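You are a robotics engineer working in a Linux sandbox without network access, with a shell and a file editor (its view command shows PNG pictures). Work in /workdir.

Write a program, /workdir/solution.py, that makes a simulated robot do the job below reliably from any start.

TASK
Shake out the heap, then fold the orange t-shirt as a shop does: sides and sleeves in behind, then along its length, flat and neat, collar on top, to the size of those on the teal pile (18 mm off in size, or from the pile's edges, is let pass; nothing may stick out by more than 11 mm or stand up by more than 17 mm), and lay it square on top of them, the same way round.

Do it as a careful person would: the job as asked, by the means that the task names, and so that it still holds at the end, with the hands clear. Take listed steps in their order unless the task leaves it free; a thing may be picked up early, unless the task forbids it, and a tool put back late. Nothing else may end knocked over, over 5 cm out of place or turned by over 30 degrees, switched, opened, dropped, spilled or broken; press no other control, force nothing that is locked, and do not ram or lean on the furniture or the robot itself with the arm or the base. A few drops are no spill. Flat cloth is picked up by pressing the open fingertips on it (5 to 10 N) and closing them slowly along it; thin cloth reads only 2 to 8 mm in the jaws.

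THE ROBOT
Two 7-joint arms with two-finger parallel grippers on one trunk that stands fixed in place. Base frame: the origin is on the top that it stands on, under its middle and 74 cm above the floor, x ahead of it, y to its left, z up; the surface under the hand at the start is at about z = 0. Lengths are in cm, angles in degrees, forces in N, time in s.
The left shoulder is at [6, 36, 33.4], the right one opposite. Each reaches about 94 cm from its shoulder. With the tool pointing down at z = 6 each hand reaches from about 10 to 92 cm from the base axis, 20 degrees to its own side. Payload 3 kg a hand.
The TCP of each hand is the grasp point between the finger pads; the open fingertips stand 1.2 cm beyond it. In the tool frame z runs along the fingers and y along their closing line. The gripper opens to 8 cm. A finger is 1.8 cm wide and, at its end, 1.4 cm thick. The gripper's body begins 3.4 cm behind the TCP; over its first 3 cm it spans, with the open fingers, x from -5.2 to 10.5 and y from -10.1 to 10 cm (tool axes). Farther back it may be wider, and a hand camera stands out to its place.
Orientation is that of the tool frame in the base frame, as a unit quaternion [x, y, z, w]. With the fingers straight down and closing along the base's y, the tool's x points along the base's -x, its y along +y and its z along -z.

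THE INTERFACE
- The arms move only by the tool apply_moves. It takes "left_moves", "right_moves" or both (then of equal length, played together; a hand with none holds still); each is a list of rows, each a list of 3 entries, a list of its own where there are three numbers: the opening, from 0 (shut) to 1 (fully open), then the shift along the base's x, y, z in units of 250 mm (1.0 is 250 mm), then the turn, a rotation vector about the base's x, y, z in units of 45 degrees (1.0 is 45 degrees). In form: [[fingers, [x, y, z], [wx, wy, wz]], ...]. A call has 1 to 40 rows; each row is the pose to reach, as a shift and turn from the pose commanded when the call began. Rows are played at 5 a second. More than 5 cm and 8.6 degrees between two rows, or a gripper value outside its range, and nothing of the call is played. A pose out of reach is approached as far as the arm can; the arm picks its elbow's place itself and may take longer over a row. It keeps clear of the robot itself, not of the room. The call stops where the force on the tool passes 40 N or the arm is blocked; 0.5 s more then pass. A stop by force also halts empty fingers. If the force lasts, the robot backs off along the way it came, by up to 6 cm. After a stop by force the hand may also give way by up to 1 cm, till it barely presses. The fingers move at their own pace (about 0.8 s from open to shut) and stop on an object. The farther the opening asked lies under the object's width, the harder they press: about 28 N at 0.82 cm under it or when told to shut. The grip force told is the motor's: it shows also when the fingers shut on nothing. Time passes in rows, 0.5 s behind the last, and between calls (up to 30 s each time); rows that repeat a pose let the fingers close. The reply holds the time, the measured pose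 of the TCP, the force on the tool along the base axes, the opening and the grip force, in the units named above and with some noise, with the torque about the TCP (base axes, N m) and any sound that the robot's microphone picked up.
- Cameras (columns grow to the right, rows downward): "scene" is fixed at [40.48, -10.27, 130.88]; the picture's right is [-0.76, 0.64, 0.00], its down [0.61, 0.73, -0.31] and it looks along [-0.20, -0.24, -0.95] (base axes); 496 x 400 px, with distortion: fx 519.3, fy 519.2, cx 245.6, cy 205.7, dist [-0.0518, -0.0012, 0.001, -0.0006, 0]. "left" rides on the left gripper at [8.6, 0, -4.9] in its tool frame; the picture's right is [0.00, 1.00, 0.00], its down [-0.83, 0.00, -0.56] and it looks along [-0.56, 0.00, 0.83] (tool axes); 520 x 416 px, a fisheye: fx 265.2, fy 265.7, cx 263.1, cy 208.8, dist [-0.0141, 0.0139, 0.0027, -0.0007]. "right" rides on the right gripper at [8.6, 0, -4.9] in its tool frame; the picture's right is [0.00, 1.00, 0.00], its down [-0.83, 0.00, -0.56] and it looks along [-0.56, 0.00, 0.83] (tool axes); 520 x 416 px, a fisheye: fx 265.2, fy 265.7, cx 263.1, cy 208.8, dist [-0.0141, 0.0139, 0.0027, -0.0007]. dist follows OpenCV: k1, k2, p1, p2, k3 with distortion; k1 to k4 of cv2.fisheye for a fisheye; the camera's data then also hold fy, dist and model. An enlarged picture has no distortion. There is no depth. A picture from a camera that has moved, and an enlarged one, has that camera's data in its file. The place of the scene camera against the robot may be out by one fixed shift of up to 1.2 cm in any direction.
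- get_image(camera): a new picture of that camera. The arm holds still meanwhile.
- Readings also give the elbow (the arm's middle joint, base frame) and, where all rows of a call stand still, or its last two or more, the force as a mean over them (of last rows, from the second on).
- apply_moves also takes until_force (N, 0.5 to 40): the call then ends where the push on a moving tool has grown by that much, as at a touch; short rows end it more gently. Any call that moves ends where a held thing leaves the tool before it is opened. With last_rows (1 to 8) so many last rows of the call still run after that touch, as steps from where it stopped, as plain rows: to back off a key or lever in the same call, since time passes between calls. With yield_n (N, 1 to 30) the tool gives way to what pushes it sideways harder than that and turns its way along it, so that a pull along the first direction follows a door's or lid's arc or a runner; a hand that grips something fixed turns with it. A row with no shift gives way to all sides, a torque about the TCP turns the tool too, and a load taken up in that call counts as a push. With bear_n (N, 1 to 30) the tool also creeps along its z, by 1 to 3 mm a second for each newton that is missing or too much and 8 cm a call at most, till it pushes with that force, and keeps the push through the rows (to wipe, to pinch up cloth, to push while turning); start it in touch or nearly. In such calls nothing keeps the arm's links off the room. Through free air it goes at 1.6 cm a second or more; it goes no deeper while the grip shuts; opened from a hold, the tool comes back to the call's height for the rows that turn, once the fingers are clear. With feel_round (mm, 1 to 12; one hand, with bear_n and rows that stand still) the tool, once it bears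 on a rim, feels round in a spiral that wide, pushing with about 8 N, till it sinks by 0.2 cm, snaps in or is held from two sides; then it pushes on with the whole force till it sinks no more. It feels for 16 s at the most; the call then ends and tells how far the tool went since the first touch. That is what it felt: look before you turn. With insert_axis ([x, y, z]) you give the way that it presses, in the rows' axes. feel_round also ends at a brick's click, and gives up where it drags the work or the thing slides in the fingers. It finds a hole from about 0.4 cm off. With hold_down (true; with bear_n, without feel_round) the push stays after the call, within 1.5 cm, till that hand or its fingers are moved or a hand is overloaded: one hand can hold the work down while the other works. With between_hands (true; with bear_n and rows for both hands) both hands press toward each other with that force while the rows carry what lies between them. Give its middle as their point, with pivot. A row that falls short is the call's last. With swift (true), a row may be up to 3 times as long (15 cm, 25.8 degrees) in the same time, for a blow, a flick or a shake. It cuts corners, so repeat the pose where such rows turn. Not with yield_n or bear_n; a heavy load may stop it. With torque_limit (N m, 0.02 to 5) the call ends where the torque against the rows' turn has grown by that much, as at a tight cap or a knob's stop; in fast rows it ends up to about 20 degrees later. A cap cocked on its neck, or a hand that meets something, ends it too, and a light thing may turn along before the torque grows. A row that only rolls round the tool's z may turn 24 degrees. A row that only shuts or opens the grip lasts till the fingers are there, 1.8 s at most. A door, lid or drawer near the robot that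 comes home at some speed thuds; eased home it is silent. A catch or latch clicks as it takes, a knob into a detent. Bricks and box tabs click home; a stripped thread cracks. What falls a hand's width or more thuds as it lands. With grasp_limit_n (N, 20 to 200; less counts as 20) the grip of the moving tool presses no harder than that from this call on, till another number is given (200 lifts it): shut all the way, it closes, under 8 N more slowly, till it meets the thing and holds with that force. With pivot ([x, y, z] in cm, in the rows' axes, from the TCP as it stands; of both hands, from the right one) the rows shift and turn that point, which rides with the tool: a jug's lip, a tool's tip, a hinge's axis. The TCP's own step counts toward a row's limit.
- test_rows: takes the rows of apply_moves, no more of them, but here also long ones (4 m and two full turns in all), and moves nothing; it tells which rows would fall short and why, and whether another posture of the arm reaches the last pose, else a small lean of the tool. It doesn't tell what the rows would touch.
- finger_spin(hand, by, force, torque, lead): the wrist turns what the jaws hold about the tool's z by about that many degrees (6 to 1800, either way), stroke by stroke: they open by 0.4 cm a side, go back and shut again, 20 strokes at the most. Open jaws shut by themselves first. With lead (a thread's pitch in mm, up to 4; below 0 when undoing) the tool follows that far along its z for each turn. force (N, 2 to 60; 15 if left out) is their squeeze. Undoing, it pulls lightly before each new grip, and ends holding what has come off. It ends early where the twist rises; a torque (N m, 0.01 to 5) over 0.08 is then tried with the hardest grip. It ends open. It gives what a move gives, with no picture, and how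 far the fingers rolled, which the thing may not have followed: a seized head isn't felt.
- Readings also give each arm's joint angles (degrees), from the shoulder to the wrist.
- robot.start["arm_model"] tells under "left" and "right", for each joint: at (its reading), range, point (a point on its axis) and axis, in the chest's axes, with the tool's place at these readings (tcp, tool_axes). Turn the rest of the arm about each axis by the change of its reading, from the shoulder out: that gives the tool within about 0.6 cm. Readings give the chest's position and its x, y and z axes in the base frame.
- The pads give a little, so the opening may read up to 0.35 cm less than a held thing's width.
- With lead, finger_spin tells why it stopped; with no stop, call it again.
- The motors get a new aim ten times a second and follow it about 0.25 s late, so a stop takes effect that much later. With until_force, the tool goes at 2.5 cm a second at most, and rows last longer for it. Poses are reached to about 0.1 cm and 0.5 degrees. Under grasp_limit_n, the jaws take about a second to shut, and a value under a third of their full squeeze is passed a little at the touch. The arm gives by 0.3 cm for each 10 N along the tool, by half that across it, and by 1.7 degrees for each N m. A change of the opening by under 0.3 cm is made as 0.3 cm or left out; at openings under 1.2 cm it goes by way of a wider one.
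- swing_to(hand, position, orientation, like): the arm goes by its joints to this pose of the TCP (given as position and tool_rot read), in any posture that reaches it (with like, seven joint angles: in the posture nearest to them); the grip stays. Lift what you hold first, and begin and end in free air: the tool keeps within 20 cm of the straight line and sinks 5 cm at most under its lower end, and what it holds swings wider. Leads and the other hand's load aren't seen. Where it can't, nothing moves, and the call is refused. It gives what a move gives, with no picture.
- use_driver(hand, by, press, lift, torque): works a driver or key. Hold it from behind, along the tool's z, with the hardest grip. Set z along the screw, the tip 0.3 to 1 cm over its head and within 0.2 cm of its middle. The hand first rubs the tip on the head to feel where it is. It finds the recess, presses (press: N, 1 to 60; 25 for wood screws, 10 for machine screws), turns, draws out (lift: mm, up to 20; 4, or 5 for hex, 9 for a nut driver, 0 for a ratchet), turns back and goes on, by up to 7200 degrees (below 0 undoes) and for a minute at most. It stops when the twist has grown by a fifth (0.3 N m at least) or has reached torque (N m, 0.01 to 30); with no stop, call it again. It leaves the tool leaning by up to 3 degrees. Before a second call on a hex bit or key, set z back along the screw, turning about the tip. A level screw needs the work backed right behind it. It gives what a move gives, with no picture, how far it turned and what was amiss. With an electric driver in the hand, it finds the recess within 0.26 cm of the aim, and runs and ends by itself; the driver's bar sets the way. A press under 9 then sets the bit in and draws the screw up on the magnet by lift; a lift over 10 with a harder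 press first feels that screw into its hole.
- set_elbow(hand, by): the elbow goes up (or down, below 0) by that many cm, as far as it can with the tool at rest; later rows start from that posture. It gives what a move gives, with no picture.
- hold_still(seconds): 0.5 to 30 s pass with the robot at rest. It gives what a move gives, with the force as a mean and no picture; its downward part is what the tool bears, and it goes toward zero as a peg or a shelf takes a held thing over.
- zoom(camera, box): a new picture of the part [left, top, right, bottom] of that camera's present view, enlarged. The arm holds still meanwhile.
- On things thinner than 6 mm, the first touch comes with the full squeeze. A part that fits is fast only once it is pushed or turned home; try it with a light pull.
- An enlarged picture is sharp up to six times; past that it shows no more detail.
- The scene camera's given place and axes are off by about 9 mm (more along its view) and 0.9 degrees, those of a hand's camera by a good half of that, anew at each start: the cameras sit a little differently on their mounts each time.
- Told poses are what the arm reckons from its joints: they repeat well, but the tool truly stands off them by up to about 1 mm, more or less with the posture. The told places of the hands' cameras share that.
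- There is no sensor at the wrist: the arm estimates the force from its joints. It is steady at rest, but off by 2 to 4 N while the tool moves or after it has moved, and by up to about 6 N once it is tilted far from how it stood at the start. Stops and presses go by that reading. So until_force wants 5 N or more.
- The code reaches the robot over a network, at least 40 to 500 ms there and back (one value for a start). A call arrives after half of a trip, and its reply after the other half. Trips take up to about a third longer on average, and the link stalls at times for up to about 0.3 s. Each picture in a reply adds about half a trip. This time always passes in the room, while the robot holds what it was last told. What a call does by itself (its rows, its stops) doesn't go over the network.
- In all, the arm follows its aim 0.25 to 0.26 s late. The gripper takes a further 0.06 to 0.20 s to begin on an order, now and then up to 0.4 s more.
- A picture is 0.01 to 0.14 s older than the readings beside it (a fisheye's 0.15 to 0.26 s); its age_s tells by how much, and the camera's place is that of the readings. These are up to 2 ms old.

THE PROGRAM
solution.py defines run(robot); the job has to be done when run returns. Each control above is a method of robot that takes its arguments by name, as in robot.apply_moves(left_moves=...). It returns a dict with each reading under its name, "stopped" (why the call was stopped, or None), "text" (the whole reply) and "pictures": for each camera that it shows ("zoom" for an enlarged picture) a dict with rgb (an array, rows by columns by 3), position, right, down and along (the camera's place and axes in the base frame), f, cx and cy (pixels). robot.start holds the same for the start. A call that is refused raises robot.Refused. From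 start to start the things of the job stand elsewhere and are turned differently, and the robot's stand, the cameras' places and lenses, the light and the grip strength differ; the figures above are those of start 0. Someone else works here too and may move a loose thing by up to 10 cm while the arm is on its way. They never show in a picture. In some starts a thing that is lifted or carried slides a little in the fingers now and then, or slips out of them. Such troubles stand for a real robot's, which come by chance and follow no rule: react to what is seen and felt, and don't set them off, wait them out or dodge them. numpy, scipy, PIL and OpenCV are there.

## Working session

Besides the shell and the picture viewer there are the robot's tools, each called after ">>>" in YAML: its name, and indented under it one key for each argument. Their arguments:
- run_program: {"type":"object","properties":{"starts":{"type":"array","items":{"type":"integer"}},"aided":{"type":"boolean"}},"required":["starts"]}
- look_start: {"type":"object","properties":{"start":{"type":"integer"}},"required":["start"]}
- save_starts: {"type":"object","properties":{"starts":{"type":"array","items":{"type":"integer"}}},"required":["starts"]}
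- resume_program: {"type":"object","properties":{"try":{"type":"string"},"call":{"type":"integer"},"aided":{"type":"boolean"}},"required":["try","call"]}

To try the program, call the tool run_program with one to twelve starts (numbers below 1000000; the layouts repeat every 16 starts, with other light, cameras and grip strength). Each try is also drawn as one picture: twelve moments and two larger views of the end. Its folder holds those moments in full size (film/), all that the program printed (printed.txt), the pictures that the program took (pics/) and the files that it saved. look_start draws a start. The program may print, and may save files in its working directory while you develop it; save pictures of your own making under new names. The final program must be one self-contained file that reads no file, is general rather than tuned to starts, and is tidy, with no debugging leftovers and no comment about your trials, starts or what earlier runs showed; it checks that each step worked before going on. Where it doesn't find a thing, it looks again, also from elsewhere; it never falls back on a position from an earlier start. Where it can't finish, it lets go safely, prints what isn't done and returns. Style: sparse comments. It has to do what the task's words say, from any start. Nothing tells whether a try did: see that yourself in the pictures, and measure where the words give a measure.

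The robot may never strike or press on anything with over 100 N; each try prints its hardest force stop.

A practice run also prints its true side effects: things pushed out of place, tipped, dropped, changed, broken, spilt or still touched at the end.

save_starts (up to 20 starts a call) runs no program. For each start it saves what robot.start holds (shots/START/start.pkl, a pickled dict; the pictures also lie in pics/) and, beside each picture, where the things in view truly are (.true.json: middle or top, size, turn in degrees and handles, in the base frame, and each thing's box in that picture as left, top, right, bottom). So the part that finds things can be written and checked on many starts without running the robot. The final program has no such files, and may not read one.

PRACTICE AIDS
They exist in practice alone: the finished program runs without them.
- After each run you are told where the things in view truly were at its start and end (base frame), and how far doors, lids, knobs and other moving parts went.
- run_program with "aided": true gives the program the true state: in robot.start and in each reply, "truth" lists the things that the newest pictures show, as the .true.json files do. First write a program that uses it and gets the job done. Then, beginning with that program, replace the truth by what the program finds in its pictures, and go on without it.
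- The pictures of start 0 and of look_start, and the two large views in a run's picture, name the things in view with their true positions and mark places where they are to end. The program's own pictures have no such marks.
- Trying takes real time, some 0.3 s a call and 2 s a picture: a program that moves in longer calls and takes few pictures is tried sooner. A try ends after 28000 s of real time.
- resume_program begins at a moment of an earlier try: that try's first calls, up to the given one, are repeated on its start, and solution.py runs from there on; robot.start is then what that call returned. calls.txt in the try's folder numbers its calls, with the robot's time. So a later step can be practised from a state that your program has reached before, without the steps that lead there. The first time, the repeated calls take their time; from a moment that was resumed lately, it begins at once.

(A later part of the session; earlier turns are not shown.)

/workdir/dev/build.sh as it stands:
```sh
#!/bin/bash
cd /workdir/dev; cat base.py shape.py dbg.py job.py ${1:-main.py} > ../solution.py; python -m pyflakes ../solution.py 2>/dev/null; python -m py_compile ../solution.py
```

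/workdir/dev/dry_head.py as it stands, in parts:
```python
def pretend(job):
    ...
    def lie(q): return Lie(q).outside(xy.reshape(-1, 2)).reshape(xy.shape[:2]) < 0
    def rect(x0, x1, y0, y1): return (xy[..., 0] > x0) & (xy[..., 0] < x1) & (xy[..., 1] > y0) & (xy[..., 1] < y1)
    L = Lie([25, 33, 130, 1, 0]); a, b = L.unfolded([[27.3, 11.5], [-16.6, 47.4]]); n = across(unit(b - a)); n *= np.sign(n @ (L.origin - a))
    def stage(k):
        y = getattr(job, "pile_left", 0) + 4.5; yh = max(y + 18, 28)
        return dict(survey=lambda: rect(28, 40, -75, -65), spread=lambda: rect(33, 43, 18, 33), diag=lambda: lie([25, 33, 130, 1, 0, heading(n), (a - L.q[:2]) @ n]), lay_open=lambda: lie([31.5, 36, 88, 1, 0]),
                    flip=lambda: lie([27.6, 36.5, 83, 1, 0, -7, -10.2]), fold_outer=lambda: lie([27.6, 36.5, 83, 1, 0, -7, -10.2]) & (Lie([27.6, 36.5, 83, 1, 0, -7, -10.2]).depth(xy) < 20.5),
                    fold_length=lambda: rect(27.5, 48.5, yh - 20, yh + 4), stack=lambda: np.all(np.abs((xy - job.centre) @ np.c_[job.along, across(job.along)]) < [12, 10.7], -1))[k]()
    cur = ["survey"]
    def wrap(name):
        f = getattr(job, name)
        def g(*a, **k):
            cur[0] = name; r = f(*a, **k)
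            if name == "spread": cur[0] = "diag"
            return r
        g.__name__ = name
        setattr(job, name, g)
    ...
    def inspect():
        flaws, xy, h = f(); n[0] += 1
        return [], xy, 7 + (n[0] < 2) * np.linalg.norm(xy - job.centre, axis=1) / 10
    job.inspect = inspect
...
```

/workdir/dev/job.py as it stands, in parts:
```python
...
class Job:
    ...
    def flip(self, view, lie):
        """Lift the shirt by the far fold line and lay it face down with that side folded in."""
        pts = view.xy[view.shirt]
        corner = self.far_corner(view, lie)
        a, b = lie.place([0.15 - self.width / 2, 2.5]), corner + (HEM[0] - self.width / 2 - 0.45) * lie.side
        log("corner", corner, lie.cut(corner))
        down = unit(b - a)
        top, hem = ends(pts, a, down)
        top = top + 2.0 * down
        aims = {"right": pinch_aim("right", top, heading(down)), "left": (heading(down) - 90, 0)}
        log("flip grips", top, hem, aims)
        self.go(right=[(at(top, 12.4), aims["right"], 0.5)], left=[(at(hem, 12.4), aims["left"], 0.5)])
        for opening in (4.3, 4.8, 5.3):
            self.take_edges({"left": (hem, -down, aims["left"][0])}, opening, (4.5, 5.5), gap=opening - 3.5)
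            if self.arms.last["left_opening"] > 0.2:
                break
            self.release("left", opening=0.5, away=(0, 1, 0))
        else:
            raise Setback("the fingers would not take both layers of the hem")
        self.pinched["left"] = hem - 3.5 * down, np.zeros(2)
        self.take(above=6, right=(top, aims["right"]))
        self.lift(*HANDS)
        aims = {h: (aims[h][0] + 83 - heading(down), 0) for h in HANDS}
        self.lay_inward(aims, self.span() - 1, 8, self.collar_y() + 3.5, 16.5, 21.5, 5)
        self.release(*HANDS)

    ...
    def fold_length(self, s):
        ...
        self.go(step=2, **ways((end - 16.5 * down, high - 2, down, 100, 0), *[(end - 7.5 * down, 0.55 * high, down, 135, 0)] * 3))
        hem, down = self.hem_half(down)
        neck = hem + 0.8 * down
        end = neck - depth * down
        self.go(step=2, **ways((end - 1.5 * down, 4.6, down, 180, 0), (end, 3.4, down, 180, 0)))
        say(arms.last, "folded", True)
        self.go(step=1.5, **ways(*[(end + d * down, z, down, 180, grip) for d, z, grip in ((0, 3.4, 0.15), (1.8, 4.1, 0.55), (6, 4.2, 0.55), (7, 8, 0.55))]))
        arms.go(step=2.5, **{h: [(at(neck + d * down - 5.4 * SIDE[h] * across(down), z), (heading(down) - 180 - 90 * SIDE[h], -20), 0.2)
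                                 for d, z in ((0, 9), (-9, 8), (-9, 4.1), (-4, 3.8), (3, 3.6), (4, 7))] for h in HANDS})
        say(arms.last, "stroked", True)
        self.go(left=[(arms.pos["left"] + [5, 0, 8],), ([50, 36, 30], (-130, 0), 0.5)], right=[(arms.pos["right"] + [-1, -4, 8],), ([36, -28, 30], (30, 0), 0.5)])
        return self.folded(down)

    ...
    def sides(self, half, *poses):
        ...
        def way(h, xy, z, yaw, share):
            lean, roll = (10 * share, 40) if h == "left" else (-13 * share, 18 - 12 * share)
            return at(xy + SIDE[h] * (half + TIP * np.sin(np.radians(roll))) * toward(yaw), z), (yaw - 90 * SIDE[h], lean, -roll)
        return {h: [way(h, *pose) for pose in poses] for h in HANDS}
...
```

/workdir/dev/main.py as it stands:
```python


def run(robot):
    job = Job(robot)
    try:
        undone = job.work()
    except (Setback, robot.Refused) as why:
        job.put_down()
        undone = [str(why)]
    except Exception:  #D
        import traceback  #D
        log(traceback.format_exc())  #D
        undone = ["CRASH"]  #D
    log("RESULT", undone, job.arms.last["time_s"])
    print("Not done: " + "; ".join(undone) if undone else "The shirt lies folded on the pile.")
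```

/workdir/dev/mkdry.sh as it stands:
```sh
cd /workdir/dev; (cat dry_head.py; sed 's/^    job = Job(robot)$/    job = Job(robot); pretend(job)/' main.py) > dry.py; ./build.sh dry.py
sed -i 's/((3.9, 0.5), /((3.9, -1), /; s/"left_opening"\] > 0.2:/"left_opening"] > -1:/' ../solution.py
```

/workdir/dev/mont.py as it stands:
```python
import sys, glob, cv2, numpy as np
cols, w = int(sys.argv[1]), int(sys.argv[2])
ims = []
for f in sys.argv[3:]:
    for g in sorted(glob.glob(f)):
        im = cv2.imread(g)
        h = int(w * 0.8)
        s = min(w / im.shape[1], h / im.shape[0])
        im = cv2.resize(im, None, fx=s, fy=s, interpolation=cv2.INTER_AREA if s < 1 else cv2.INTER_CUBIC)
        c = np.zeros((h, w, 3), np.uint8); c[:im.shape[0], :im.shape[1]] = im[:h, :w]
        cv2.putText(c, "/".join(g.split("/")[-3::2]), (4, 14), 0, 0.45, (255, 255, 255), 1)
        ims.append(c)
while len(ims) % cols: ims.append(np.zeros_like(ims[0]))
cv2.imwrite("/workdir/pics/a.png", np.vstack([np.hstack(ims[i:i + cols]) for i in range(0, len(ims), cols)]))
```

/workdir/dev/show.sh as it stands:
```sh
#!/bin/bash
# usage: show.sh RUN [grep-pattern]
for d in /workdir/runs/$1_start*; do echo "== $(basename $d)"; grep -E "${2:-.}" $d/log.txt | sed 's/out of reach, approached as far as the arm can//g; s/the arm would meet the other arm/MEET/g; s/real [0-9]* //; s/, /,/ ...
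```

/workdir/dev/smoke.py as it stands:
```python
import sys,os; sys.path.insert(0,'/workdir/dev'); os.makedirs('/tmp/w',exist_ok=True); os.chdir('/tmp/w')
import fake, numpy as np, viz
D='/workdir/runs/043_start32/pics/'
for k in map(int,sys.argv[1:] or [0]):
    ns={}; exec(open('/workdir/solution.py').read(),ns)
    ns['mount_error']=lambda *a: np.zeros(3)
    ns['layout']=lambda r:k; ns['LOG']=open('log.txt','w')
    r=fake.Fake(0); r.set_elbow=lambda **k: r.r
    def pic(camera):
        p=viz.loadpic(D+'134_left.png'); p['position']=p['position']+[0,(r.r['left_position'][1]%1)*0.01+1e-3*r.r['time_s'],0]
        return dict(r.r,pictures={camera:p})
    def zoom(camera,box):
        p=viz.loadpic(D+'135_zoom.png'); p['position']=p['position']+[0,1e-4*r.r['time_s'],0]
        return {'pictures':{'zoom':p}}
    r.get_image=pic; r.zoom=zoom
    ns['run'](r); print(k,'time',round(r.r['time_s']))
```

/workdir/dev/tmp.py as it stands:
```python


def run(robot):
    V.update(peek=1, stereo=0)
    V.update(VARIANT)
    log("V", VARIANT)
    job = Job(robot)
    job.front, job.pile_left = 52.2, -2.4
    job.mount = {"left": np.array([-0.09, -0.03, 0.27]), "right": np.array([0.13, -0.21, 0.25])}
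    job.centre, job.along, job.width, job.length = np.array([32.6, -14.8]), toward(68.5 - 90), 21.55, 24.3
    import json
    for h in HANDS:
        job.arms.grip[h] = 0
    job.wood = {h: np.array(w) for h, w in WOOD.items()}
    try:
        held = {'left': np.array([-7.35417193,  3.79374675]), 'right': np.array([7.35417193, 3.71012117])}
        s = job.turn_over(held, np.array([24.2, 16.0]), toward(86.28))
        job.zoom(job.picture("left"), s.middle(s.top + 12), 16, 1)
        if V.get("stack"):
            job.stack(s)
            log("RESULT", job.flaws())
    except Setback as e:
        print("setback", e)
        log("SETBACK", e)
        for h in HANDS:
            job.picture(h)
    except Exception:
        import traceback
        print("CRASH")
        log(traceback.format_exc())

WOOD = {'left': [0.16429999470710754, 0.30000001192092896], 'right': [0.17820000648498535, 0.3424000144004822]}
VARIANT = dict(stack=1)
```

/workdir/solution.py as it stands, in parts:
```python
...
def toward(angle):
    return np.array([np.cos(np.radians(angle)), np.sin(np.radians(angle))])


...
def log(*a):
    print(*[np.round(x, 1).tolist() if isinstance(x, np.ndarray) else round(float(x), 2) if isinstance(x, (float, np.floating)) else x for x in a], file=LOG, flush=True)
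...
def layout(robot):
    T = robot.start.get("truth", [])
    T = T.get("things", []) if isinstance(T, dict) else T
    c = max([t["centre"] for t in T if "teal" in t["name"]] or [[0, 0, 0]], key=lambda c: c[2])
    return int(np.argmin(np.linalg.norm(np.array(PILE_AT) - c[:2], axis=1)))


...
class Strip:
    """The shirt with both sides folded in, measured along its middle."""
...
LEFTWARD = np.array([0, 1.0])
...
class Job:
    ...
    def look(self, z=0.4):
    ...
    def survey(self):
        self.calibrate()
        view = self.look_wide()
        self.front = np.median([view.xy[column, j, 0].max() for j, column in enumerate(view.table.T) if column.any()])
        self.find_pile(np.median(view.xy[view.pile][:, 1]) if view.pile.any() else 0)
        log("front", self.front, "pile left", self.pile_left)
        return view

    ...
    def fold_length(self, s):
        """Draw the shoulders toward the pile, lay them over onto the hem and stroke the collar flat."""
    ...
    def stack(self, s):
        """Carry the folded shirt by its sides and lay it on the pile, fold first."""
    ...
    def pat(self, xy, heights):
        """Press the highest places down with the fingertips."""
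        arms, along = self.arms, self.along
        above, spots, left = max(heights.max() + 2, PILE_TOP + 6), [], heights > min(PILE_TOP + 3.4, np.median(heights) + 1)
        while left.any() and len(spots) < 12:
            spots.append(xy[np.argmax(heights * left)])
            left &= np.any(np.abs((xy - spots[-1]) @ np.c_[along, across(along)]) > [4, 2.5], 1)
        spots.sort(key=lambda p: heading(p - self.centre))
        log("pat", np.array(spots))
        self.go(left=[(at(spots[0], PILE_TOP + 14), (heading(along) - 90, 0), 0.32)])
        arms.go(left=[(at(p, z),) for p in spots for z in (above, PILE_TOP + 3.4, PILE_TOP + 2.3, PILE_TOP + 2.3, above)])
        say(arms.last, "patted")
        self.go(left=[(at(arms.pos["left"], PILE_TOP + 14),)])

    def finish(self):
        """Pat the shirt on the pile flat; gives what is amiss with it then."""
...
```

```bash
cd /workdir/dev; sed -i 's/    n = \[0\]/    count = [0]/; s/n\[0\] += 1/count[0] += 1/; s/(n\[0\] < 2)/(count[0] < 2)/' dry_head.py; bash mkdry.sh; python smoke.py 0 9; grep -v "^    joints" /tmp/w/log.txt | cut -c1-220 | tail -42
```

```text
The shirt lies folded on the pile.
0 time 254
The shirt lies folded on the pile.
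9 time 254
posture left [30.2, 18.8, 4.9, 99.6, -1.8, 61.6, 35.6]
swing real 4 sim 131.6 L [44.0, 33.0, 48.0] 8.0 [0.0, 0.0, 0.0] R [38.0, -38.0, 38.0] 8.0 [0.0, 0.0, 0.0] 
posture right [6.2, -56.6, -23.6, 163.3, -20.5, 72.2, -0.7]
swing real 4 sim 131.6 L [44.0, 33.0, 48.0] 8.0 [0.0, 0.0, 0.0] R [38.0, -38.0, 38.0] 8.0 [0.0, 0.0, 0.0] 
half folded [27.6, 36.5, 83.1, 1.0, -0.0, -6.9, -10.2] miss 1 fold at [10.2, 10.2] gaps [0.2, 0.1, 0.0]
sleeve [50.0, 19.6] [-24.3, 9.6] 34.46 hem [46.9, 56.2] [-16.7, 45.6] 26.96
down real 5 sim 137.2 L [46.2, 56.3, 1.5] 3.2 [0.0, 0.0, 0.0] R [50.0, 19.6, 12.0] 2.8 [0.0, 0.0, 0.0] 
edge real 5 sim 139.4 L [45.3, 56.4, 1.5] 0.4 [0.0, 0.0, 0.0] R [50.0, 19.6, 12.0] 2.8 [0.0, 0.0, 0.0] 
pinch 0.33 7 real 5 sim 142.0 L [45.3, 56.4, 1.5] 0.4 [0.0, 0.0, 0.0] R [49.6, 20.4, 2.1] 0.4 [0.0, 0.0, 0.0] 
outer real 5 sim 146.0 L [35.2, 57.6, 3.9] 0.4 [0.0, 0.0, 0.0] R [24.9, 24.5, 7.5] 0.4 [0.0, 0.0, 0.0] 
posture left [30.2, 18.8, 4.9, 99.6, -1.8, 61.6, 35.6]
swing real 5 sim 153.8 L [44.0, 33.0, 48.0] 8.0 [0.0, 0.0, 0.0] R [38.0, -38.0, 38.0] 8.0 [0.0, 0.0, 0.0] 
posture right [6.2, -56.6, -23.6, 163.3, -20.5, 72.2, -0.7]
swing real 5 sim 153.8 L [44.0, 33.0, 48.0] 8.0 [0.0, 0.0, 0.0] R [38.0, -38.0, 38.0] 8.0 [0.0, 0.0, 0.0] 
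strip 20.6 20.6 length 47.38 heading 83.03 ends [24.8, 13.0] [30.5, 60.1] bulge -0.04
swing real 5 sim 153.8 L [50.0, 33.0, 18.0] 8.0 [0.0, 0.0, 0.0] R [38.0, -38.0, 38.0] 8.0 [0.0, 0.0, 0.0] 
swing real 5 sim 153.8 L [50.0, 33.0, 18.0] 8.0 [0.0, 0.0, 0.0] R [30.0, 8.0, 20.0] 8.0 [0.0, 0.0, 0.0] 
down real 5 sim 157.8 L [33.0, 14.8, 1.6] 3.8 [0.0, 0.0, 0.0] R [17.2, 16.6, 1.6] 3.8 [0.0, 0.0, 0.0] 
edge real 5 sim 160.0 L [33.2, 16.0, 1.6] 0.4 [0.0, 0.0, 0.0] R [17.3, 17.8, 1.6] 0.4 [0.0, 0.0, 0.0] 
up real 5 sim 161.2 L [33.2, 16.0, 4.1] 0.4 [0.0, 0.0, 0.0] R [17.3, 17.8, 4.1] 0.4 [0.0, 0.0, 0.0] 
shoulders {'right': array([17.27277909, 15.06443811]), 'left': array([32.57757975, 13.32940692])} 7.7 7.7 []
held {'left': array([-7.70112251,  4.28886657]), 'right': array([7.70112251, 4.15431229])}
folded real 5 sim 173.0 L [45.4, 25.5, 3.4] 0.4 [0.0, 0.0, 0.0] R [30.1, 23.7, 3.4] 0.4 [0.0, 0.0, 0.0] 
stroked real 5 sim 179.6 L [42.1, 33.4, 7.0] 1.6 [0.0, 0.0, 0.0] R [31.4, 32.1, 7.0] 1.6 [0.0, 0.0, 0.0] 
swing real 5 sim 183.6 L [42.0, 2.5, 46.0] 4.0 [0.0, 0.0, 0.0] R [36.0, -28.0, 30.0] 4.0 [0.0, 0.0, 0.0] 
pile [32.5, -9.3] [20.8, 23.5] 71.56 [3.4, 10.0]
bundle 21.1 21.1 23.81 90.05 [38.0, 8.0] usual [0.1, 10.5, 23.9, 10.5] most [0.1, 10.5, 23.9, 10.5]
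overhang left 1.04 4.94
down real 6 sim 192.0 L [46.5, 24.5, 1.8] 4.94 [0.0, 0.0, 0.0] R [34.0, -4.0, 28.0] 4.0 [0.0, 0.0, 0.0] 
edge real 6 sim 194.2 L [44.9, 24.5, 1.9] 0.4 [0.0, 0.0, 0.0] R [34.0, -4.0, 28.0] 4.0 [0.0, 0.0, 0.0] 
up real 6 sim 195.4 L [44.9, 24.5, 3.9] 0.4 [0.0, 0.0, 0.0] R [34.0, -4.0, 28.0] 4.0 [0.0, 0.0, 0.0] 
overhang right 0.56 4.46
down real 6 sim 201.4 L [44.6, 24.5, 5.2] 0.4 [0.0, 0.0, 0.0] R [29.2, 24.5, 1.8] 4.46 [0.0, 0.0, 0.0] 
edge real 6 sim 203.6 L [44.6, 24.5, 5.2] 0.4 [0.0, 0.0, 0.0] R [30.6, 24.5, 1.9] 0.4 [0.0, 0.0, 0.0] 
up real 6 sim 204.8 L [44.6, 24.5, 5.2] 0.4 [0.0, 0.0, 0.0] R [30.6, 24.5, 3.9] 0.4 [0.0, 0.0, 0.0] 
over real 6 sim 211.6 L [45.5, -5.8, 26.0] 0.4 [0.0, 0.0, 0.0] R [40.9, -19.7, 26.0] 0.4 [0.0, 0.0, 0.0] 
stacked real 6 sim 215.8 L [30.8, -0.9, 6.9] 0.4 [0.0, 0.0, 0.0] R [26.2, -14.7, 6.9] 0.4 [0.0, 0.0, 0.0] 
END usual [12.1, 10.8, 12.1, 10.8] most [12.1, 10.8, 12.1, 10.8] h50 68.22 max 149.7 neck 1.0 t 227.0
pat [[20.3, -12.9], [19.6, -15.3], [36.1, -20.8], [40.0, -22.3], [40.7, -19.9], [41.6, -17.2], [44.5, -8.3], [45.2, -5.9], [46.2, -3.5], [42.4, -2.3], [25.6, 3.2], [24.8, 0.8]]
patted real 7 sim 246.2 L [24.8, 0.8, 10.5] 2.56 [0.0, 0.0, 0.0] R [34.0, -56.0, 40.0] 2.8 [0.0, 0.0, 0.0] 
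END usual [12.1, 10.8, 12.1, 10.8] most [12.1, 10.8, 12.1, 10.8] h50 36.28 max 140.73 neck 1.0 t 254.4
RESULT [] 254.4
```

```bash
cd /workdir/dev; cat > dry2.py <<'E'


def run(robot):
    job = Job(robot); pretend(job)
    k = layout(robot)
    inset = {13: (1.2, 1.2), 9: (1.2, 1.2), 15: (1.2, 0.5), 6: (0.5, 1.2)}[k]
    job.lower_edges = {"left": (np.array([48.0 - inset[0], 20]), toward(90)), "right": (np.array([28. + inset[1], 20]), toward(90))}
    try:
        job.survey()
        job.look = job.look
        job.CUR[0] = "fold_outer"
        s = Strip(job.look(0.9), LEFTWARD)
        job.stack(job.fold_length(s))
        log(job.finish())
    except Exception:
        import traceback
        log(traceback.format_exc())
E
sed 's/    cur = \["survey"\]/    cur = job.CUR = ["survey"]/; s/rect(27.5, 48.5, yh/rect(28, 48, yh/; s/stack=lambda: np.all/stack=lambda: np.all/' dry_head.py > tmp.py; cat dry2.py >> tmp.py; ./build.sh tmp.py; sed -i 's/((3.9, 0.5), /((3.9, -1), /; s/"left_opening"\] > 0.2:/"left_opening"] > -1:/; s/above, spots, left = max(heights.max() + 2, PILE_TOP + 6)/above, spots, left = max(8, PILE_TOP + 6)/; s/for z in (above, PILE_TOP + 3.4, PILE_TOP + 2.3, PILE_TOP + 2.3, above)/for z in (above, PILE_TOP + 2.3, above)/' ../solution.py; python smoke.py 13; tail -3 /tmp/w/log.txt | cut -c1-200
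```

```text
13 time 106
patted real 2 sim 97.6 L [24.8, 0.6, 10.1] 2.56 [0.0, 0.0, 0.0] R [34.0, -56.0, 40.0] 2.8 [0.0, 0.0, 0.0] 
END usual [12.1, 10.8, 12.1, 10.8] most [12.1, 10.8, 12.1, 10.8] h50 66.34 max 139.73 neck 1.0 t 105.8
[]
```

>>> run_program:
  starts: [13,9,15,6]
  aided: true

```text
start 13: the program ran to its end; ended at 125 s after 64 calls; force stops 0; side effects: none; picture: runs/049_start13/film.png
truly, at the start (base frame, cm): orange t-shirt middle [26.2, -45.4, 3.6], its own corners (two of the hem, then the upper outer ends) [[26.6, -38.1, 0.3], [28.3, -46.6, 2.0], [16.1, -47.0, 0.1], [33.9, -40.0, 0.1]], the middle of its top edge [21.4, -54.7, 0.3], 17% lying open; folded teal t-shirt middle [32.9, -14.5, 3.1], turned 70.0 degrees; folded teal t-shirt middle [31.9, -14.7, 1.0], turned 67.0 degrees
truly, at the end (base frame, cm): orange t-shirt middle [26.2, -45.4, 3.6], its own corners (two of the hem, then the upper outer ends) [[26.6, -38.1, 0.3], [28.3, -46.6, 2.0], [16.1, -47.0, 0.1], [33.9, -40.0, 0.1]], the middle of its top edge [21.4, -54.7, 0.3], 17% lying open; folded teal t-shirt middle [32.9, -14.5, 3.1], turned 70.0 degrees; folded teal t-shirt middle [31.9, -14.7, 1.0], turned 67.0 degrees

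start 9: the program ran to its end; ended at 133 s after 65 calls; force stops 0; side effects: none; picture: runs/049_start9/film.png
truly, at the start (base frame, cm): orange t-shirt middle [26.2, -45.4, 3.6], its own corners (two of the hem, then the upper outer ends) [[26.6, -38.1, 0.3], [28.3, -46.6, 2.0], [16.1, -47.0, 0.1], [33.9, -40.0, 0.1]], the middle of its top edge [21.4, -54.7, 0.3], 17% lying open; folded teal t-shirt middle [27.8, -6.1, 3.1], turned 111.0 degrees; folded teal t-shirt middle [27.0, -7.2, 1.0], turned 108.0 degrees
truly, at the end (base frame, cm): orange t-shirt middle [26.2, -45.4, 3.6], its own corners (two of the hem, then the upper outer ends) [[26.6, -38.1, 0.3], [28.3, -46.6, 2.0], [16.1, -47.0, 0.1], [33.9, -40.0, 0.1]], the middle of its top edge [21.4, -54.7, 0.3], 17% lying open; folded teal t-shirt middle [28.2, -5.5, 3.1], turned 112.0 degrees; folded teal t-shirt middle [27.3, -6.6, 1.0], turned 109.0 degrees

start 15: the program ran to its end; ended at 144 s after 64 calls; force stops 0; side effects: none; picture: runs/049_start15/film.png
truly, at the start (base frame, cm): orange t-shirt middle [26.2, -45.4, 3.6], its own corners (two of the hem, then the upper outer ends) [[26.6, -38.1, 0.3], [28.3, -46.6, 2.0], [16.1, -47.0, 0.1], [33.9, -40.0, 0.1]], the middle of its top edge [21.4, -54.7, 0.3], 17% lying open; folded teal t-shirt middle [32.2, -14.9, 3.1], turned 121.0 degrees; folded teal t-shirt middle [31.6, -15.8, 1.0], turned 118.0 degrees
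truly, at the end (base frame, cm): orange t-shirt middle [26.2, -45.4, 3.6], its own corners (two of the hem, then the upper outer ends) [[26.6, -38.1, 0.3], [28.3, -46.6, 2.0], [16.1, -47.0, 0.1], [33.9, -40.0, 0.1]], the middle of its top edge [21.4, -54.7, 0.3], 17% lying open; folded teal t-shirt middle [32.2, -14.9, 3.1], turned 121.0 degrees; folded teal t-shirt middle [31.6, -15.8, 1.0], turned 118.0 degrees

start 6: the program ran to its end; ended at 122 s after 63 calls; force stops 0; side effects: none; picture: runs/049_start6/film.png
truly, at the start (base frame, cm): orange t-shirt middle [26.2, -45.4, 3.6], its own corners (two of the hem, then the upper outer ends) [[26.6, -38.1, 0.3], [28.3, -46.6, 2.0], [16.1, -47.0, 0.1], [33.9, -40.0, 0.1]], the middle of its top edge [21.4, -54.7, 0.3], 17% lying open; folded teal t-shirt middle [32.5, -4.5, 3.1], turned 107.0 degrees; folded teal t-shirt middle [31.5, -5.8, 1.0], turned 104.0 degrees
truly, at the end (base frame, cm): orange t-shirt middle [26.2, -45.4, 3.6], its own corners (two of the hem, then the upper outer ends) [[26.6, -38.1, 0.3], [28.3, -46.6, 2.0], [16.1, -47.0, 0.1], [33.9, -40.0, 0.1]], the middle of its top edge [21.4, -54.7, 0.3], 17% lying open; folded teal t-shirt middle [32.5, -4.1, 3.1], turned 107.0 degrees; folded teal t-shirt middle [31.6, -5.5, 1.0], turned 104.0 degrees
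```

```bash
cd /workdir/dev; ./show.sh 049 "SHORT|text|stroked|overhang|over |stacked|patted|Error|Setback" 250
```

```text
== 049_start13
stroked sim 45.5 L [42.1,33.4,7.0] 1.58 [0.5,0.5,1.0] R [31.3,32.0,6.9] 1.58 [0.0,-1.8,-2.0] 
overhang left 1.14 5.04
overhang right 1.35 5.1
over sim 82.2 L [45.4,-12.5,26.0] 0.0 [0.1,3.2,0.9] R [40.7,-24.7,25.9] 0.0 [1.2,-2.1,0.7] 
stacked sim 88.5 L [31.3,-6.6,6.9] 0.0 [5.3,13.2,-1.4] R [26.2,-19.2,7.0] 0.0 [-5.9,-12.5,0.9] 
patted sim 116.5 L [25.3,-4.3,10.0] 2.59 [0.9,-0.9,1.7] R [34.0,-56.0,40.0] 2.81 [2.3,-0.9,-0.2] 
== 049_start15
stroked sim 53.2 L [42.1,33.4,7.0] 1.6 [0.2,-0.7,0.0] R [31.3,32.1,6.9] 1.6 [-1.8,1.7,-1.1] 
overhang left 1.14 5.04
overhang right 0.65 4.55
over sim 97.6 L [38.0,-3.0,26.1] 0.0 [-0.3,-1.0,2.2] R [44.9,-14.5,26.0] 0.0 [-0.6,1.5,-1.5] 
stacked sim 103.8 L [24.7,-10.7,6.9] 0.0 [-1.9,7.2,1.2] R [31.5,-22.5,7.0] 0.0 [1.0,-8.6,1.2] 
patted sim 133.5 L [19.1,-13.9,10.1] 2.6 [0.5,-0.9,-0.1] R [33.9,-56.0,40.0] 2.8 [0.5,0.5,-0.6] 
== 049_start6
stroked sim 45.2 L [42.0,34.9,7.0] 1.6 [-3.1,2.1,-2.1] R [31.4,33.5,7.0] 1.6 [-0.7,-1.4,-1.2] 
overhang left 0.44 4.34
overhang right 1.35 5.1
over sim 82.6 L [41.1,6.3,26.0] 0.0 [-2.4,0.8,-0.4] R [44.9,-6.9,26.0] 0.0 [-0.7,-0.3,0.5] 
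stacked sim 86.7 L [26.1,2.0,6.9] 0.0 [-3.8,3.6,1.1] R [30.0,-11.2,6.9] 0.0 [1.2,-4.2,0.9] 
patted sim 113.9 L [20.5,-0.1,10.1] 2.56 [-2.6,0.9,-3.3] R [34.0,-56.0,40.0] 2.81 [-0.7,0.2,-0.3] 
== 049_start9
SHORT sim 50.3 L [42.1,34.0,6.9] 1.58 [0.9,0.5,-0.3] R [31.3,32.4,6.4] 1.58 [-1.2,1.9,-0.7] 
    text right hand : row 16 (row 16: MEET; short by 0.6 cm and 0.0 degrees)
stroked sim 50.3 L [42.1,34.0,6.9] 1.58 [0.9,0.5,-0.3] R [31.3,32.4,6.4] 1.58 [-1.2,1.9,-0.7] 
overhang left 1.14 5.04
overhang right 1.35 5.1
over sim 91.8 L [35.9,4.9,26.0] 0.0 [1.6,0.6,-0.4] R [40.9,-7.1,26.0] 0.0 [-1.5,-0.2,-0.3] 
stacked sim 96.0 L [21.3,-0.6,6.9] 0.0 [-0.2,12.5,-1.7] R [26.5,-13.0,6.8] 0.0 [1.1,-11.2,0.7] 
patted sim 123.8 L [15.6,-3.0,10.1] 2.54 [2.0,-1.0,-0.2] R [34.0,-56.0,40.0] 2.81 [-1.3,0.7,-0.3] 
```

```bash
cd /workdir/dev; ./show.sh 049 "^pile|^down|^edge|^up|^folded|^swing" 200 | sed -n '/start6/,$p'; cd ../runs; python ../dev/mont.py 4 480 "049_start9/film/*.png"
```

```text
== 049_start6
pile [32.4,-4.6] [23.4,21.0] 106.26 [10.0,2.6]
swing sim 15.8 L [50.0,33.0,18.0] 7.99 [-2.6,2.0,-1.7] R [38.0,-38.0,38.0] 7.99 [-0.4,-1.2,-0.6] 
swing sim 19.7 L [50.0,33.0,18.0] 7.99 [-2.7,2.1,-1.6] R [29.9,8.0,20.0] 7.99 [-0.5,-1.5,0.1] 
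down sim 23.4 L [33.0,14.8,1.6] 3.71 [-2.6,-1.6,0.2] R [17.3,16.6,1.6] 3.71 [-0.9,-1.8,2.0] 
edge sim 25.4 L [33.2,15.9,1.7] 0.0 [-2.8,-2.4,-1.0] R [17.4,17.7,1.6] 0.0 [0.2,-0.7,0.3] 
up sim 26.4 L [33.2,16.0,4.2] 0.0 [-1.6,-1.1,-1.0] R [17.4,17.7,4.1] 0.0 [-1.2,0.4,-0.1] 
folded sim 37.6 L [45.4,27.0,3.4] 0.0 [-2.5,-0.1,-1.3] R [30.1,25.2,3.4] 0.0 [0.5,-0.3,0.1] 
swing sim 54.2 L [42.0,7.4,46.0] 4.0 [-1.9,0.2,-1.3] R [36.0,-28.0,30.0] 4.0 [-0.9,-0.8,-0.9] 
pile [32.4,-4.2] [23.4,21.0] 106.26 [10.0,3.1]
down sim 62.8 L [46.3,26.7,1.9] 4.3 [-2.7,0.7,0.5] R [34.0,-4.0,28.0] 4.0 [-0.3,-0.4,-0.8] 
edge sim 64.8 L [45.0,26.7,1.9] 0.0 [-2.5,1.4,-1.3] R [34.0,-4.0,28.0] 4.0 [-0.4,-0.4,-0.8] 
up sim 65.8 L [44.9,26.7,3.9] 0.0 [-4.3,0.8,-1.6] R [34.0,-4.0,28.0] 4.0 [-0.4,-0.4,-0.8] 
down sim 71.9 L [44.5,26.7,5.2] 0.0 [-4.8,1.2,-2.4] R [30.0,26.6,1.8] 5.09 [-0.7,-1.0,1.5] 
edge sim 74.0 L [44.5,26.7,5.2] 0.0 [-4.8,1.2,-2.4] R [31.7,26.6,1.9] 0.0 [-0.9,-1.4,0.5] 
up sim 75.0 L [44.5,26.7,5.2] 0.0 [-4.8,1.2,-2.4] R [31.7,26.7,3.9] 0.0 [-1.0,-1.8,-1.4] 
== 049_start9
pile [27.8,-6.1] [23.4,20.9] 111.8 [9.7,2.8]
swing sim 20.4 L [50.0,33.0,18.0] 7.99 [0.4,0.6,-0.9] R [38.0,-38.0,38.0] 7.99 [-0.3,0.7,-0.2] 
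swing sim 24.1 L [50.0,33.0,18.0] 7.99 [0.4,0.8,-0.8] R [30.0,8.0,20.0] 7.99 [0.4,-0.1,-0.4] 
down sim 28.1 L [33.0,14.8,1.6] 3.7 [1.0,0.1,4.3] R [17.2,16.5,1.6] 3.7 [0.4,0.9,1.1] 
edge sim 30.2 L [33.2,16.0,1.7] 0.0 [0.7,-2.3,1.9] R [17.4,17.7,1.6] 0.0 [0.0,0.5,0.0] 
up sim 31.4 L [33.2,16.0,4.2] 0.0 [0.7,-0.1,-0.8] R [17.4,17.7,4.2] 0.0 [1.2,0.8,-0.8] 
folded sim 43.0 L [45.4,26.0,3.3] 0.0 [0.3,-1.3,0.4] R [30.1,24.2,3.4] 0.0 [-0.7,0.9,-0.8] 
swing sim 60.3 L [42.0,5.9,46.0] 3.99 [0.8,0.6,-0.8] R [36.0,-28.0,30.0] 3.99 [-0.9,0.5,0.3] 
pile [28.1,-5.7] [23.4,21.1] 112.2 [10.0,2.8]
down sim 70.2 L [45.8,25.9,1.8] 5.02 [1.6,-0.3,2.1] R [34.1,-3.9,28.0] 3.99 [-0.4,0.3,-0.3] 
edge sim 72.3 L [44.2,25.9,1.9] 0.0 [1.5,0.4,0.0] R [34.1,-3.9,28.0] 3.99 [-0.5,0.3,-0.3] 
up sim 73.5 L [44.2,25.9,4.0] 0.0 [1.4,0.5,0.0] R [34.1,-3.9,28.0] 3.99 [-0.8,0.1,0.0] 
down sim 80.4 L [43.8,25.9,5.2] 0.0 [0.5,0.0,-0.2] R [30.0,25.9,1.8] 5.08 [0.2,0.3,1.4] 
edge sim 82.6 L [43.8,25.9,5.2] 0.0 [0.5,-0.1,-0.1] R [31.7,25.9,1.9] 0.0 [-1.5,1.8,-1.1] 
up sim 83.7 L [43.8,25.9,5.2] 0.0 [0.6,-0.1,-0.2] R [31.7,25.8,3.9] 0.0 [0.4,1.6,-1.5] 
```

View /workdir/pics/a.png

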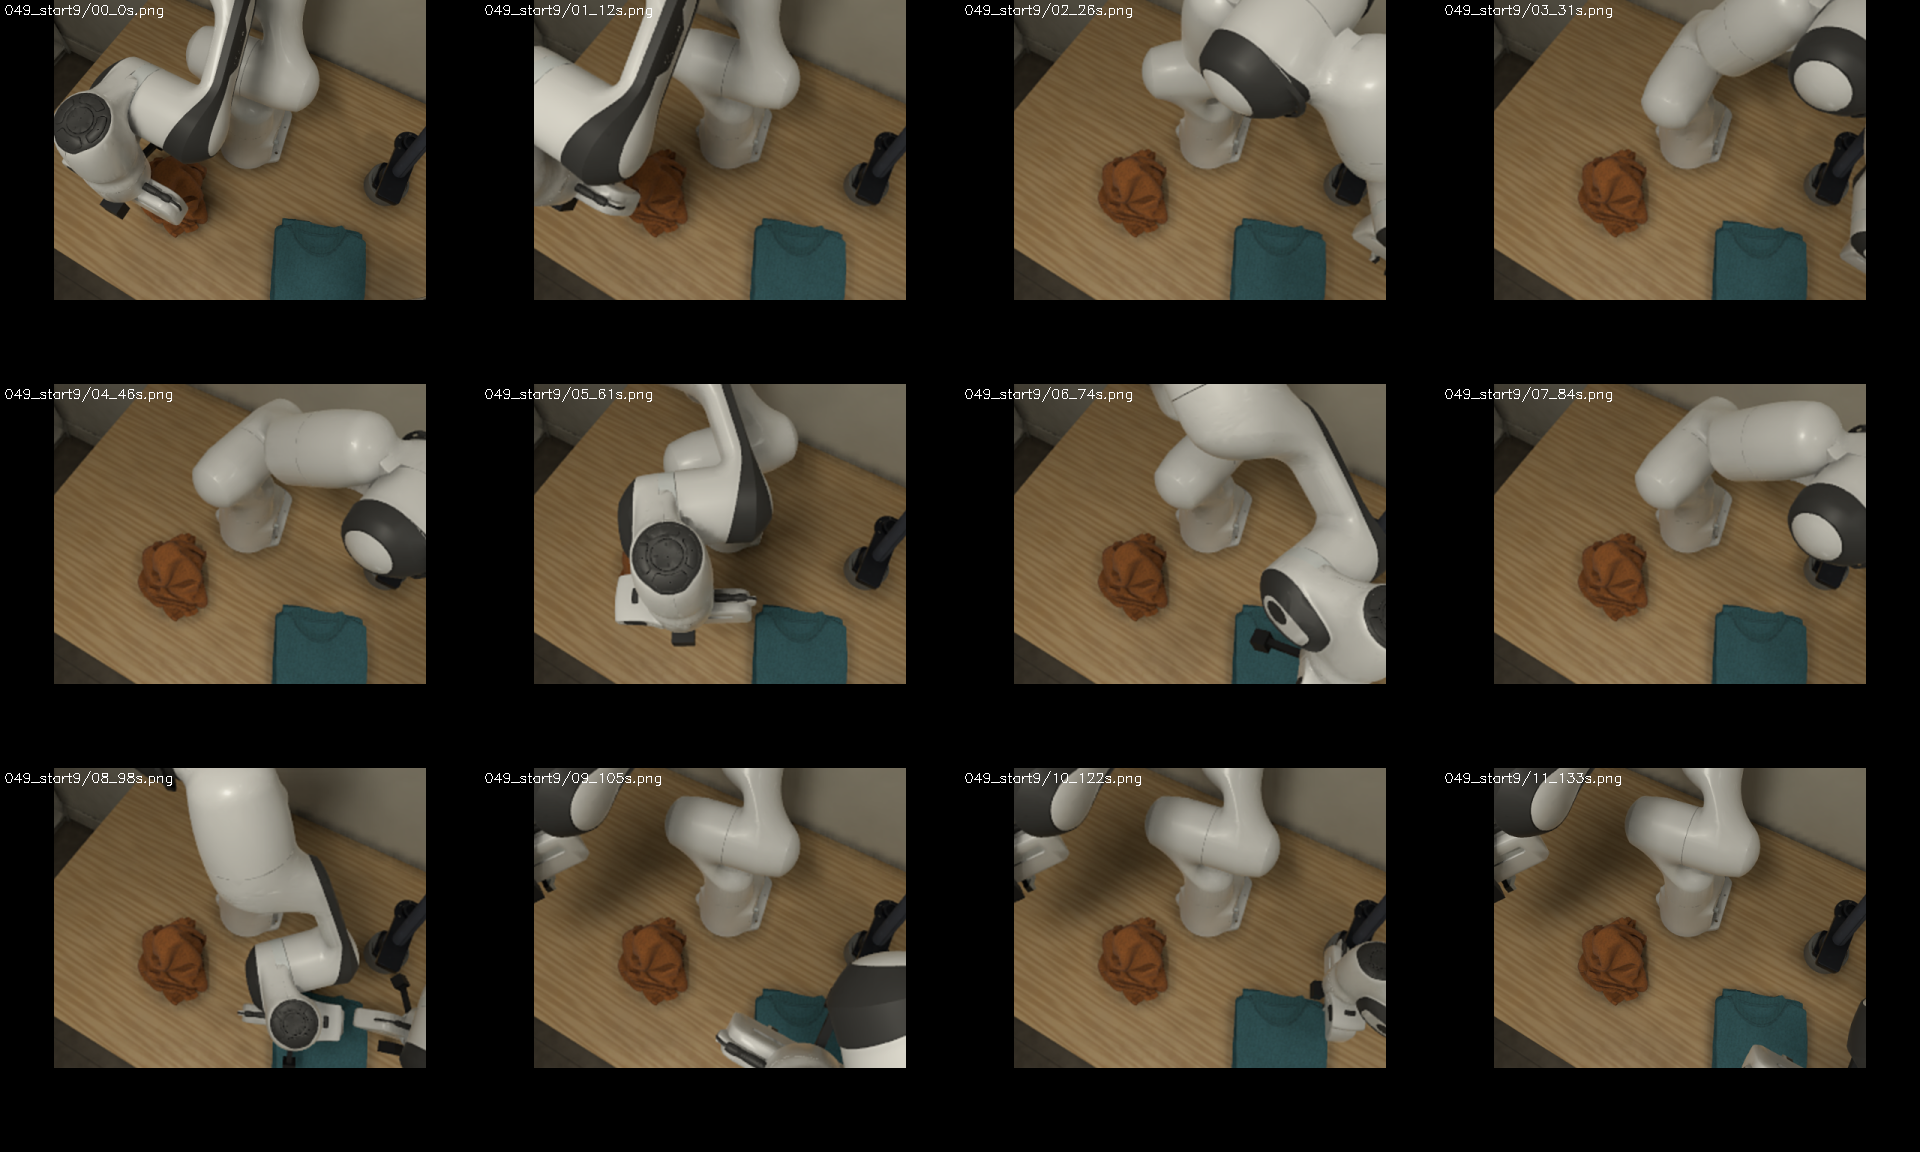

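```bash
cd /workdir/dev; python - <<'E'
s=open('job.py').read()
a='''            lean, roll = (10 * share, 40) if h == "left" else (-13 * share, 18 - 12 * share)
'''
b='''            lean, roll = (10 * share, 40 + share * np.clip(12 * (6.9 - half), 0, 11)) if h == "left" else (-13 * share, 18 - 12 * share)
'''
assert a in s; s=s.replace(a,b)
a='(-4, 3.8), (3, 3.6), (4, 7))'; assert a in s; s=s.replace(a,'(-4, 3.8), (2.4, 3.6), (2.8, 7))')
open('job.py','w').write(s)
E
./build.sh tmp.py; sed -i 's/((3.9, 0.5), /((3.9, -1), /; s/"left_opening"\] > 0.2:/"left_opening"] > -1:/; s/log(job.finish())/pass/' ../solution.py; grep -h "^pile" ../runs/045_start5[47]/log.txt
```

```text
pile [32.0, -4.3] [23.4, 20.9] 106.7 [10.0, 2.8]
pile [32.0, -4.3] [23.4, 21.0] 106.14 [9.8, 2.7]
pile [27.6, -6.0] [23.5, 21.0] 112.17 [10.0, 2.9]
pile [27.7, -6.1] [23.5, 21.0] 111.25 [9.8, 2.9]
```

>>> run_program:
  starts: [13,9,15,2]
  aided: true

```text
start 13: the program ran to its end; ended at 95 s after 46 calls; force stops 0; side effects: none; picture: runs/050_start13/film.png
truly, at the start (base frame, cm): orange t-shirt middle [26.2, -45.4, 3.6], its own corners (two of the hem, then the upper outer ends) [[26.6, -38.1, 0.3], [28.3, -46.6, 2.0], [16.1, -47.0, 0.1], [33.9, -40.0, 0.1]], the middle of its top edge [21.4, -54.7, 0.3], 17% lying open; folded teal t-shirt middle [32.9, -14.5, 3.1], turned 70.0 degrees; folded teal t-shirt middle [31.9, -14.7, 1.0], turned 67.0 degrees
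truly, at the end (base frame, cm): orange t-shirt middle [26.2, -45.4, 3.6], its own corners (two of the hem, then the upper outer ends) [[26.6, -38.1, 0.3], [28.3, -46.6, 2.0], [16.1, -47.0, 0.1], [33.9, -40.0, 0.1]], the middle of its top edge [21.4, -54.7, 0.3], 17% lying open; folded teal t-shirt middle [32.9, -14.4, 3.1], turned 70.0 degrees; folded teal t-shirt middle [31.9, -14.7, 1.0], turned 67.0 degrees

start 9: the program ran to its end; ended at 103 s after 47 calls; force stops 0; side effects: none; picture: runs/050_start9/film.png
truly, at the start (base frame, cm): orange t-shirt middle [26.2, -45.4, 3.6], its own corners (two of the hem, then the upper outer ends) [[26.6, -38.1, 0.3], [28.3, -46.6, 2.0], [16.1, -47.0, 0.1], [33.9, -40.0, 0.1]], the middle of its top edge [21.4, -54.7, 0.3], 17% lying open; folded teal t-shirt middle [27.8, -6.1, 3.1], turned 111.0 degrees; folded teal t-shirt middle [27.0, -7.2, 1.0], turned 108.0 degrees
truly, at the end (base frame, cm): orange t-shirt middle [26.2, -45.4, 3.6], its own corners (two of the hem, then the upper outer ends) [[26.6, -38.1, 0.3], [28.3, -46.6, 2.0], [16.1, -47.0, 0.1], [33.9, -40.0, 0.1]], the middle of its top edge [21.4, -54.7, 0.3], 17% lying open; folded teal t-shirt middle [28.0, -5.7, 3.1], turned 112.0 degrees; folded teal t-shirt middle [27.1, -6.8, 1.0], turned 109.0 degrees

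start 15: the program ran to its end; ended at 112 s after 46 calls; force stops 0; side effects: none; picture: runs/050_start15/film.png
truly, at the start (base frame, cm): orange t-shirt middle [26.2, -45.4, 3.6], its own corners (two of the hem, then the upper outer ends) [[26.6, -38.1, 0.3], [28.3, -46.6, 2.0], [16.1, -47.0, 0.1], [33.9, -40.0, 0.1]], the middle of its top edge [21.4, -54.7, 0.3], 17% lying open; folded teal t-shirt middle [32.2, -14.9, 3.1], turned 121.0 degrees; folded teal t-shirt middle [31.6, -15.8, 1.0], turned 118.0 degrees
truly, at the end (base frame, cm): orange t-shirt middle [26.2, -45.4, 3.6], its own corners (two of the hem, then the upper outer ends) [[26.6, -38.1, 0.3], [28.3, -46.6, 2.0], [16.1, -47.0, 0.1], [33.9, -40.0, 0.1]], the middle of its top edge [21.4, -54.7, 0.3], 17% lying open; folded teal t-shirt middle [32.2, -14.9, 3.1], turned 121.0 degrees; folded teal t-shirt middle [31.6, -15.7, 1.0], turned 118.0 degrees

start 2: the program crashed; ended at 0 s after 0 calls; force stops 0; side effects: none; picture: runs/050_start2/film.png
truly, at the start (base frame, cm): orange t-shirt middle [26.2, -45.4, 3.6], its own corners (two of the hem, then the upper outer ends) [[26.6, -38.1, 0.3], [28.3, -46.6, 2.0], [16.1, -47.0, 0.1], [33.9, -40.0, 0.1]], the middle of its top edge [21.4, -54.7, 0.3], 17% lying open; folded teal t-shirt middle [28.8, -6.2, 3.1], turned 95.0 degrees; folded teal t-shirt middle [27.6, -7.0, 1.0], turned 93.0 degrees
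truly, at the end (base frame, cm): orange t-shirt middle [26.2, -45.4, 3.6], its own corners (two of the hem, then the upper outer ends) [[26.6, -38.1, 0.3], [28.3, -46.6, 2.0], [16.1, -47.0, 0.1], [33.9, -40.0, 0.1]], the middle of its top edge [21.4, -54.7, 0.3], 17% lying open; folded teal t-shirt middle [28.8, -6.2, 3.1], turned 95.0 degrees; folded teal t-shirt middle [27.6, -7.0, 1.0], turned 93.0 degrees
Traceback (most recent call last):
  File "solution.py", line 1281, in run
    inset = {13: (1.2, 1.2), 9: (1.2, 1.2), 15: (1.2, 0.5), 6: (0.5, 1.2)}[k]
            ~~~~~~~~~~~~~~~~~~~~~~~~~~~~~~~~~~~~~~~~~~~~~~~~~~~~~~~~~~~~~~^^^
KeyError: 2
```

```bash
cd /workdir/dev; ./show.sh 050 "SHORT|text|stroked|overhang|over |stacked|patted|Error|Setback" 250
```

```text
== 050_start13
stroked sim 45.4 L [42.2,32.2,7.1] 1.58 [1.3,1.7,-0.3] R [31.4,30.9,7.0] 1.58 [0.8,-0.8,-1.3] 
overhang left 1.14 5.04
overhang right 1.35 5.1
over sim 81.9 L [45.3,-12.6,26.0] 0.0 [0.8,2.4,0.5] R [40.6,-24.8,26.0] 0.0 [1.2,-1.4,0.5] 
stacked sim 88.2 L [31.0,-6.9,6.9] 0.0 [0.2,2.5,-0.5] R [26.1,-19.0,6.9] 0.0 [0.3,-1.3,0.9] 
== 050_start15
stroked sim 53.3 L [42.2,32.2,7.0] 1.6 [0.1,-1.2,0.3] R [31.4,30.9,7.0] 1.6 [-1.4,1.0,-0.1] 
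overhang left 1.14 5.04
overhang right 0.65 4.55
over sim 97.4 L [38.1,-3.0,25.9] 0.0 [0.4,-0.1,2.5] R [44.9,-14.7,26.0] 0.0 [-1.7,-0.1,-1.3] 
stacked sim 104.2 L [24.7,-10.8,6.9] 0.0 [0.5,0.1,1.5] R [31.4,-22.4,7.0] 0.0 [-1.1,-0.1,-0.1] 
== 050_start2
== 050_start9
stroked sim 50.4 L [42.2,32.8,7.0] 1.58 [0.3,0.3,-0.2] R [31.5,31.3,6.9] 1.58 [-0.3,0.3,-0.2] 
overhang left 1.14 5.04
overhang right 1.35 5.1
over sim 91.6 L [35.6,5.0,25.9] 0.0 [1.8,0.6,-0.9] R [40.7,-7.1,26.0] 0.0 [-0.6,0.9,-1.5] 
stacked sim 95.7 L [21.3,-1.0,6.8] 0.0 [1.7,0.8,-1.3] R [26.4,-13.0,6.9] 0.0 [-0.8,1.6,0.1] 
```

```bash
cd /workdir/dev; ./build.sh main.py; cp job.py job_051.py
```

```text
(no output)
```

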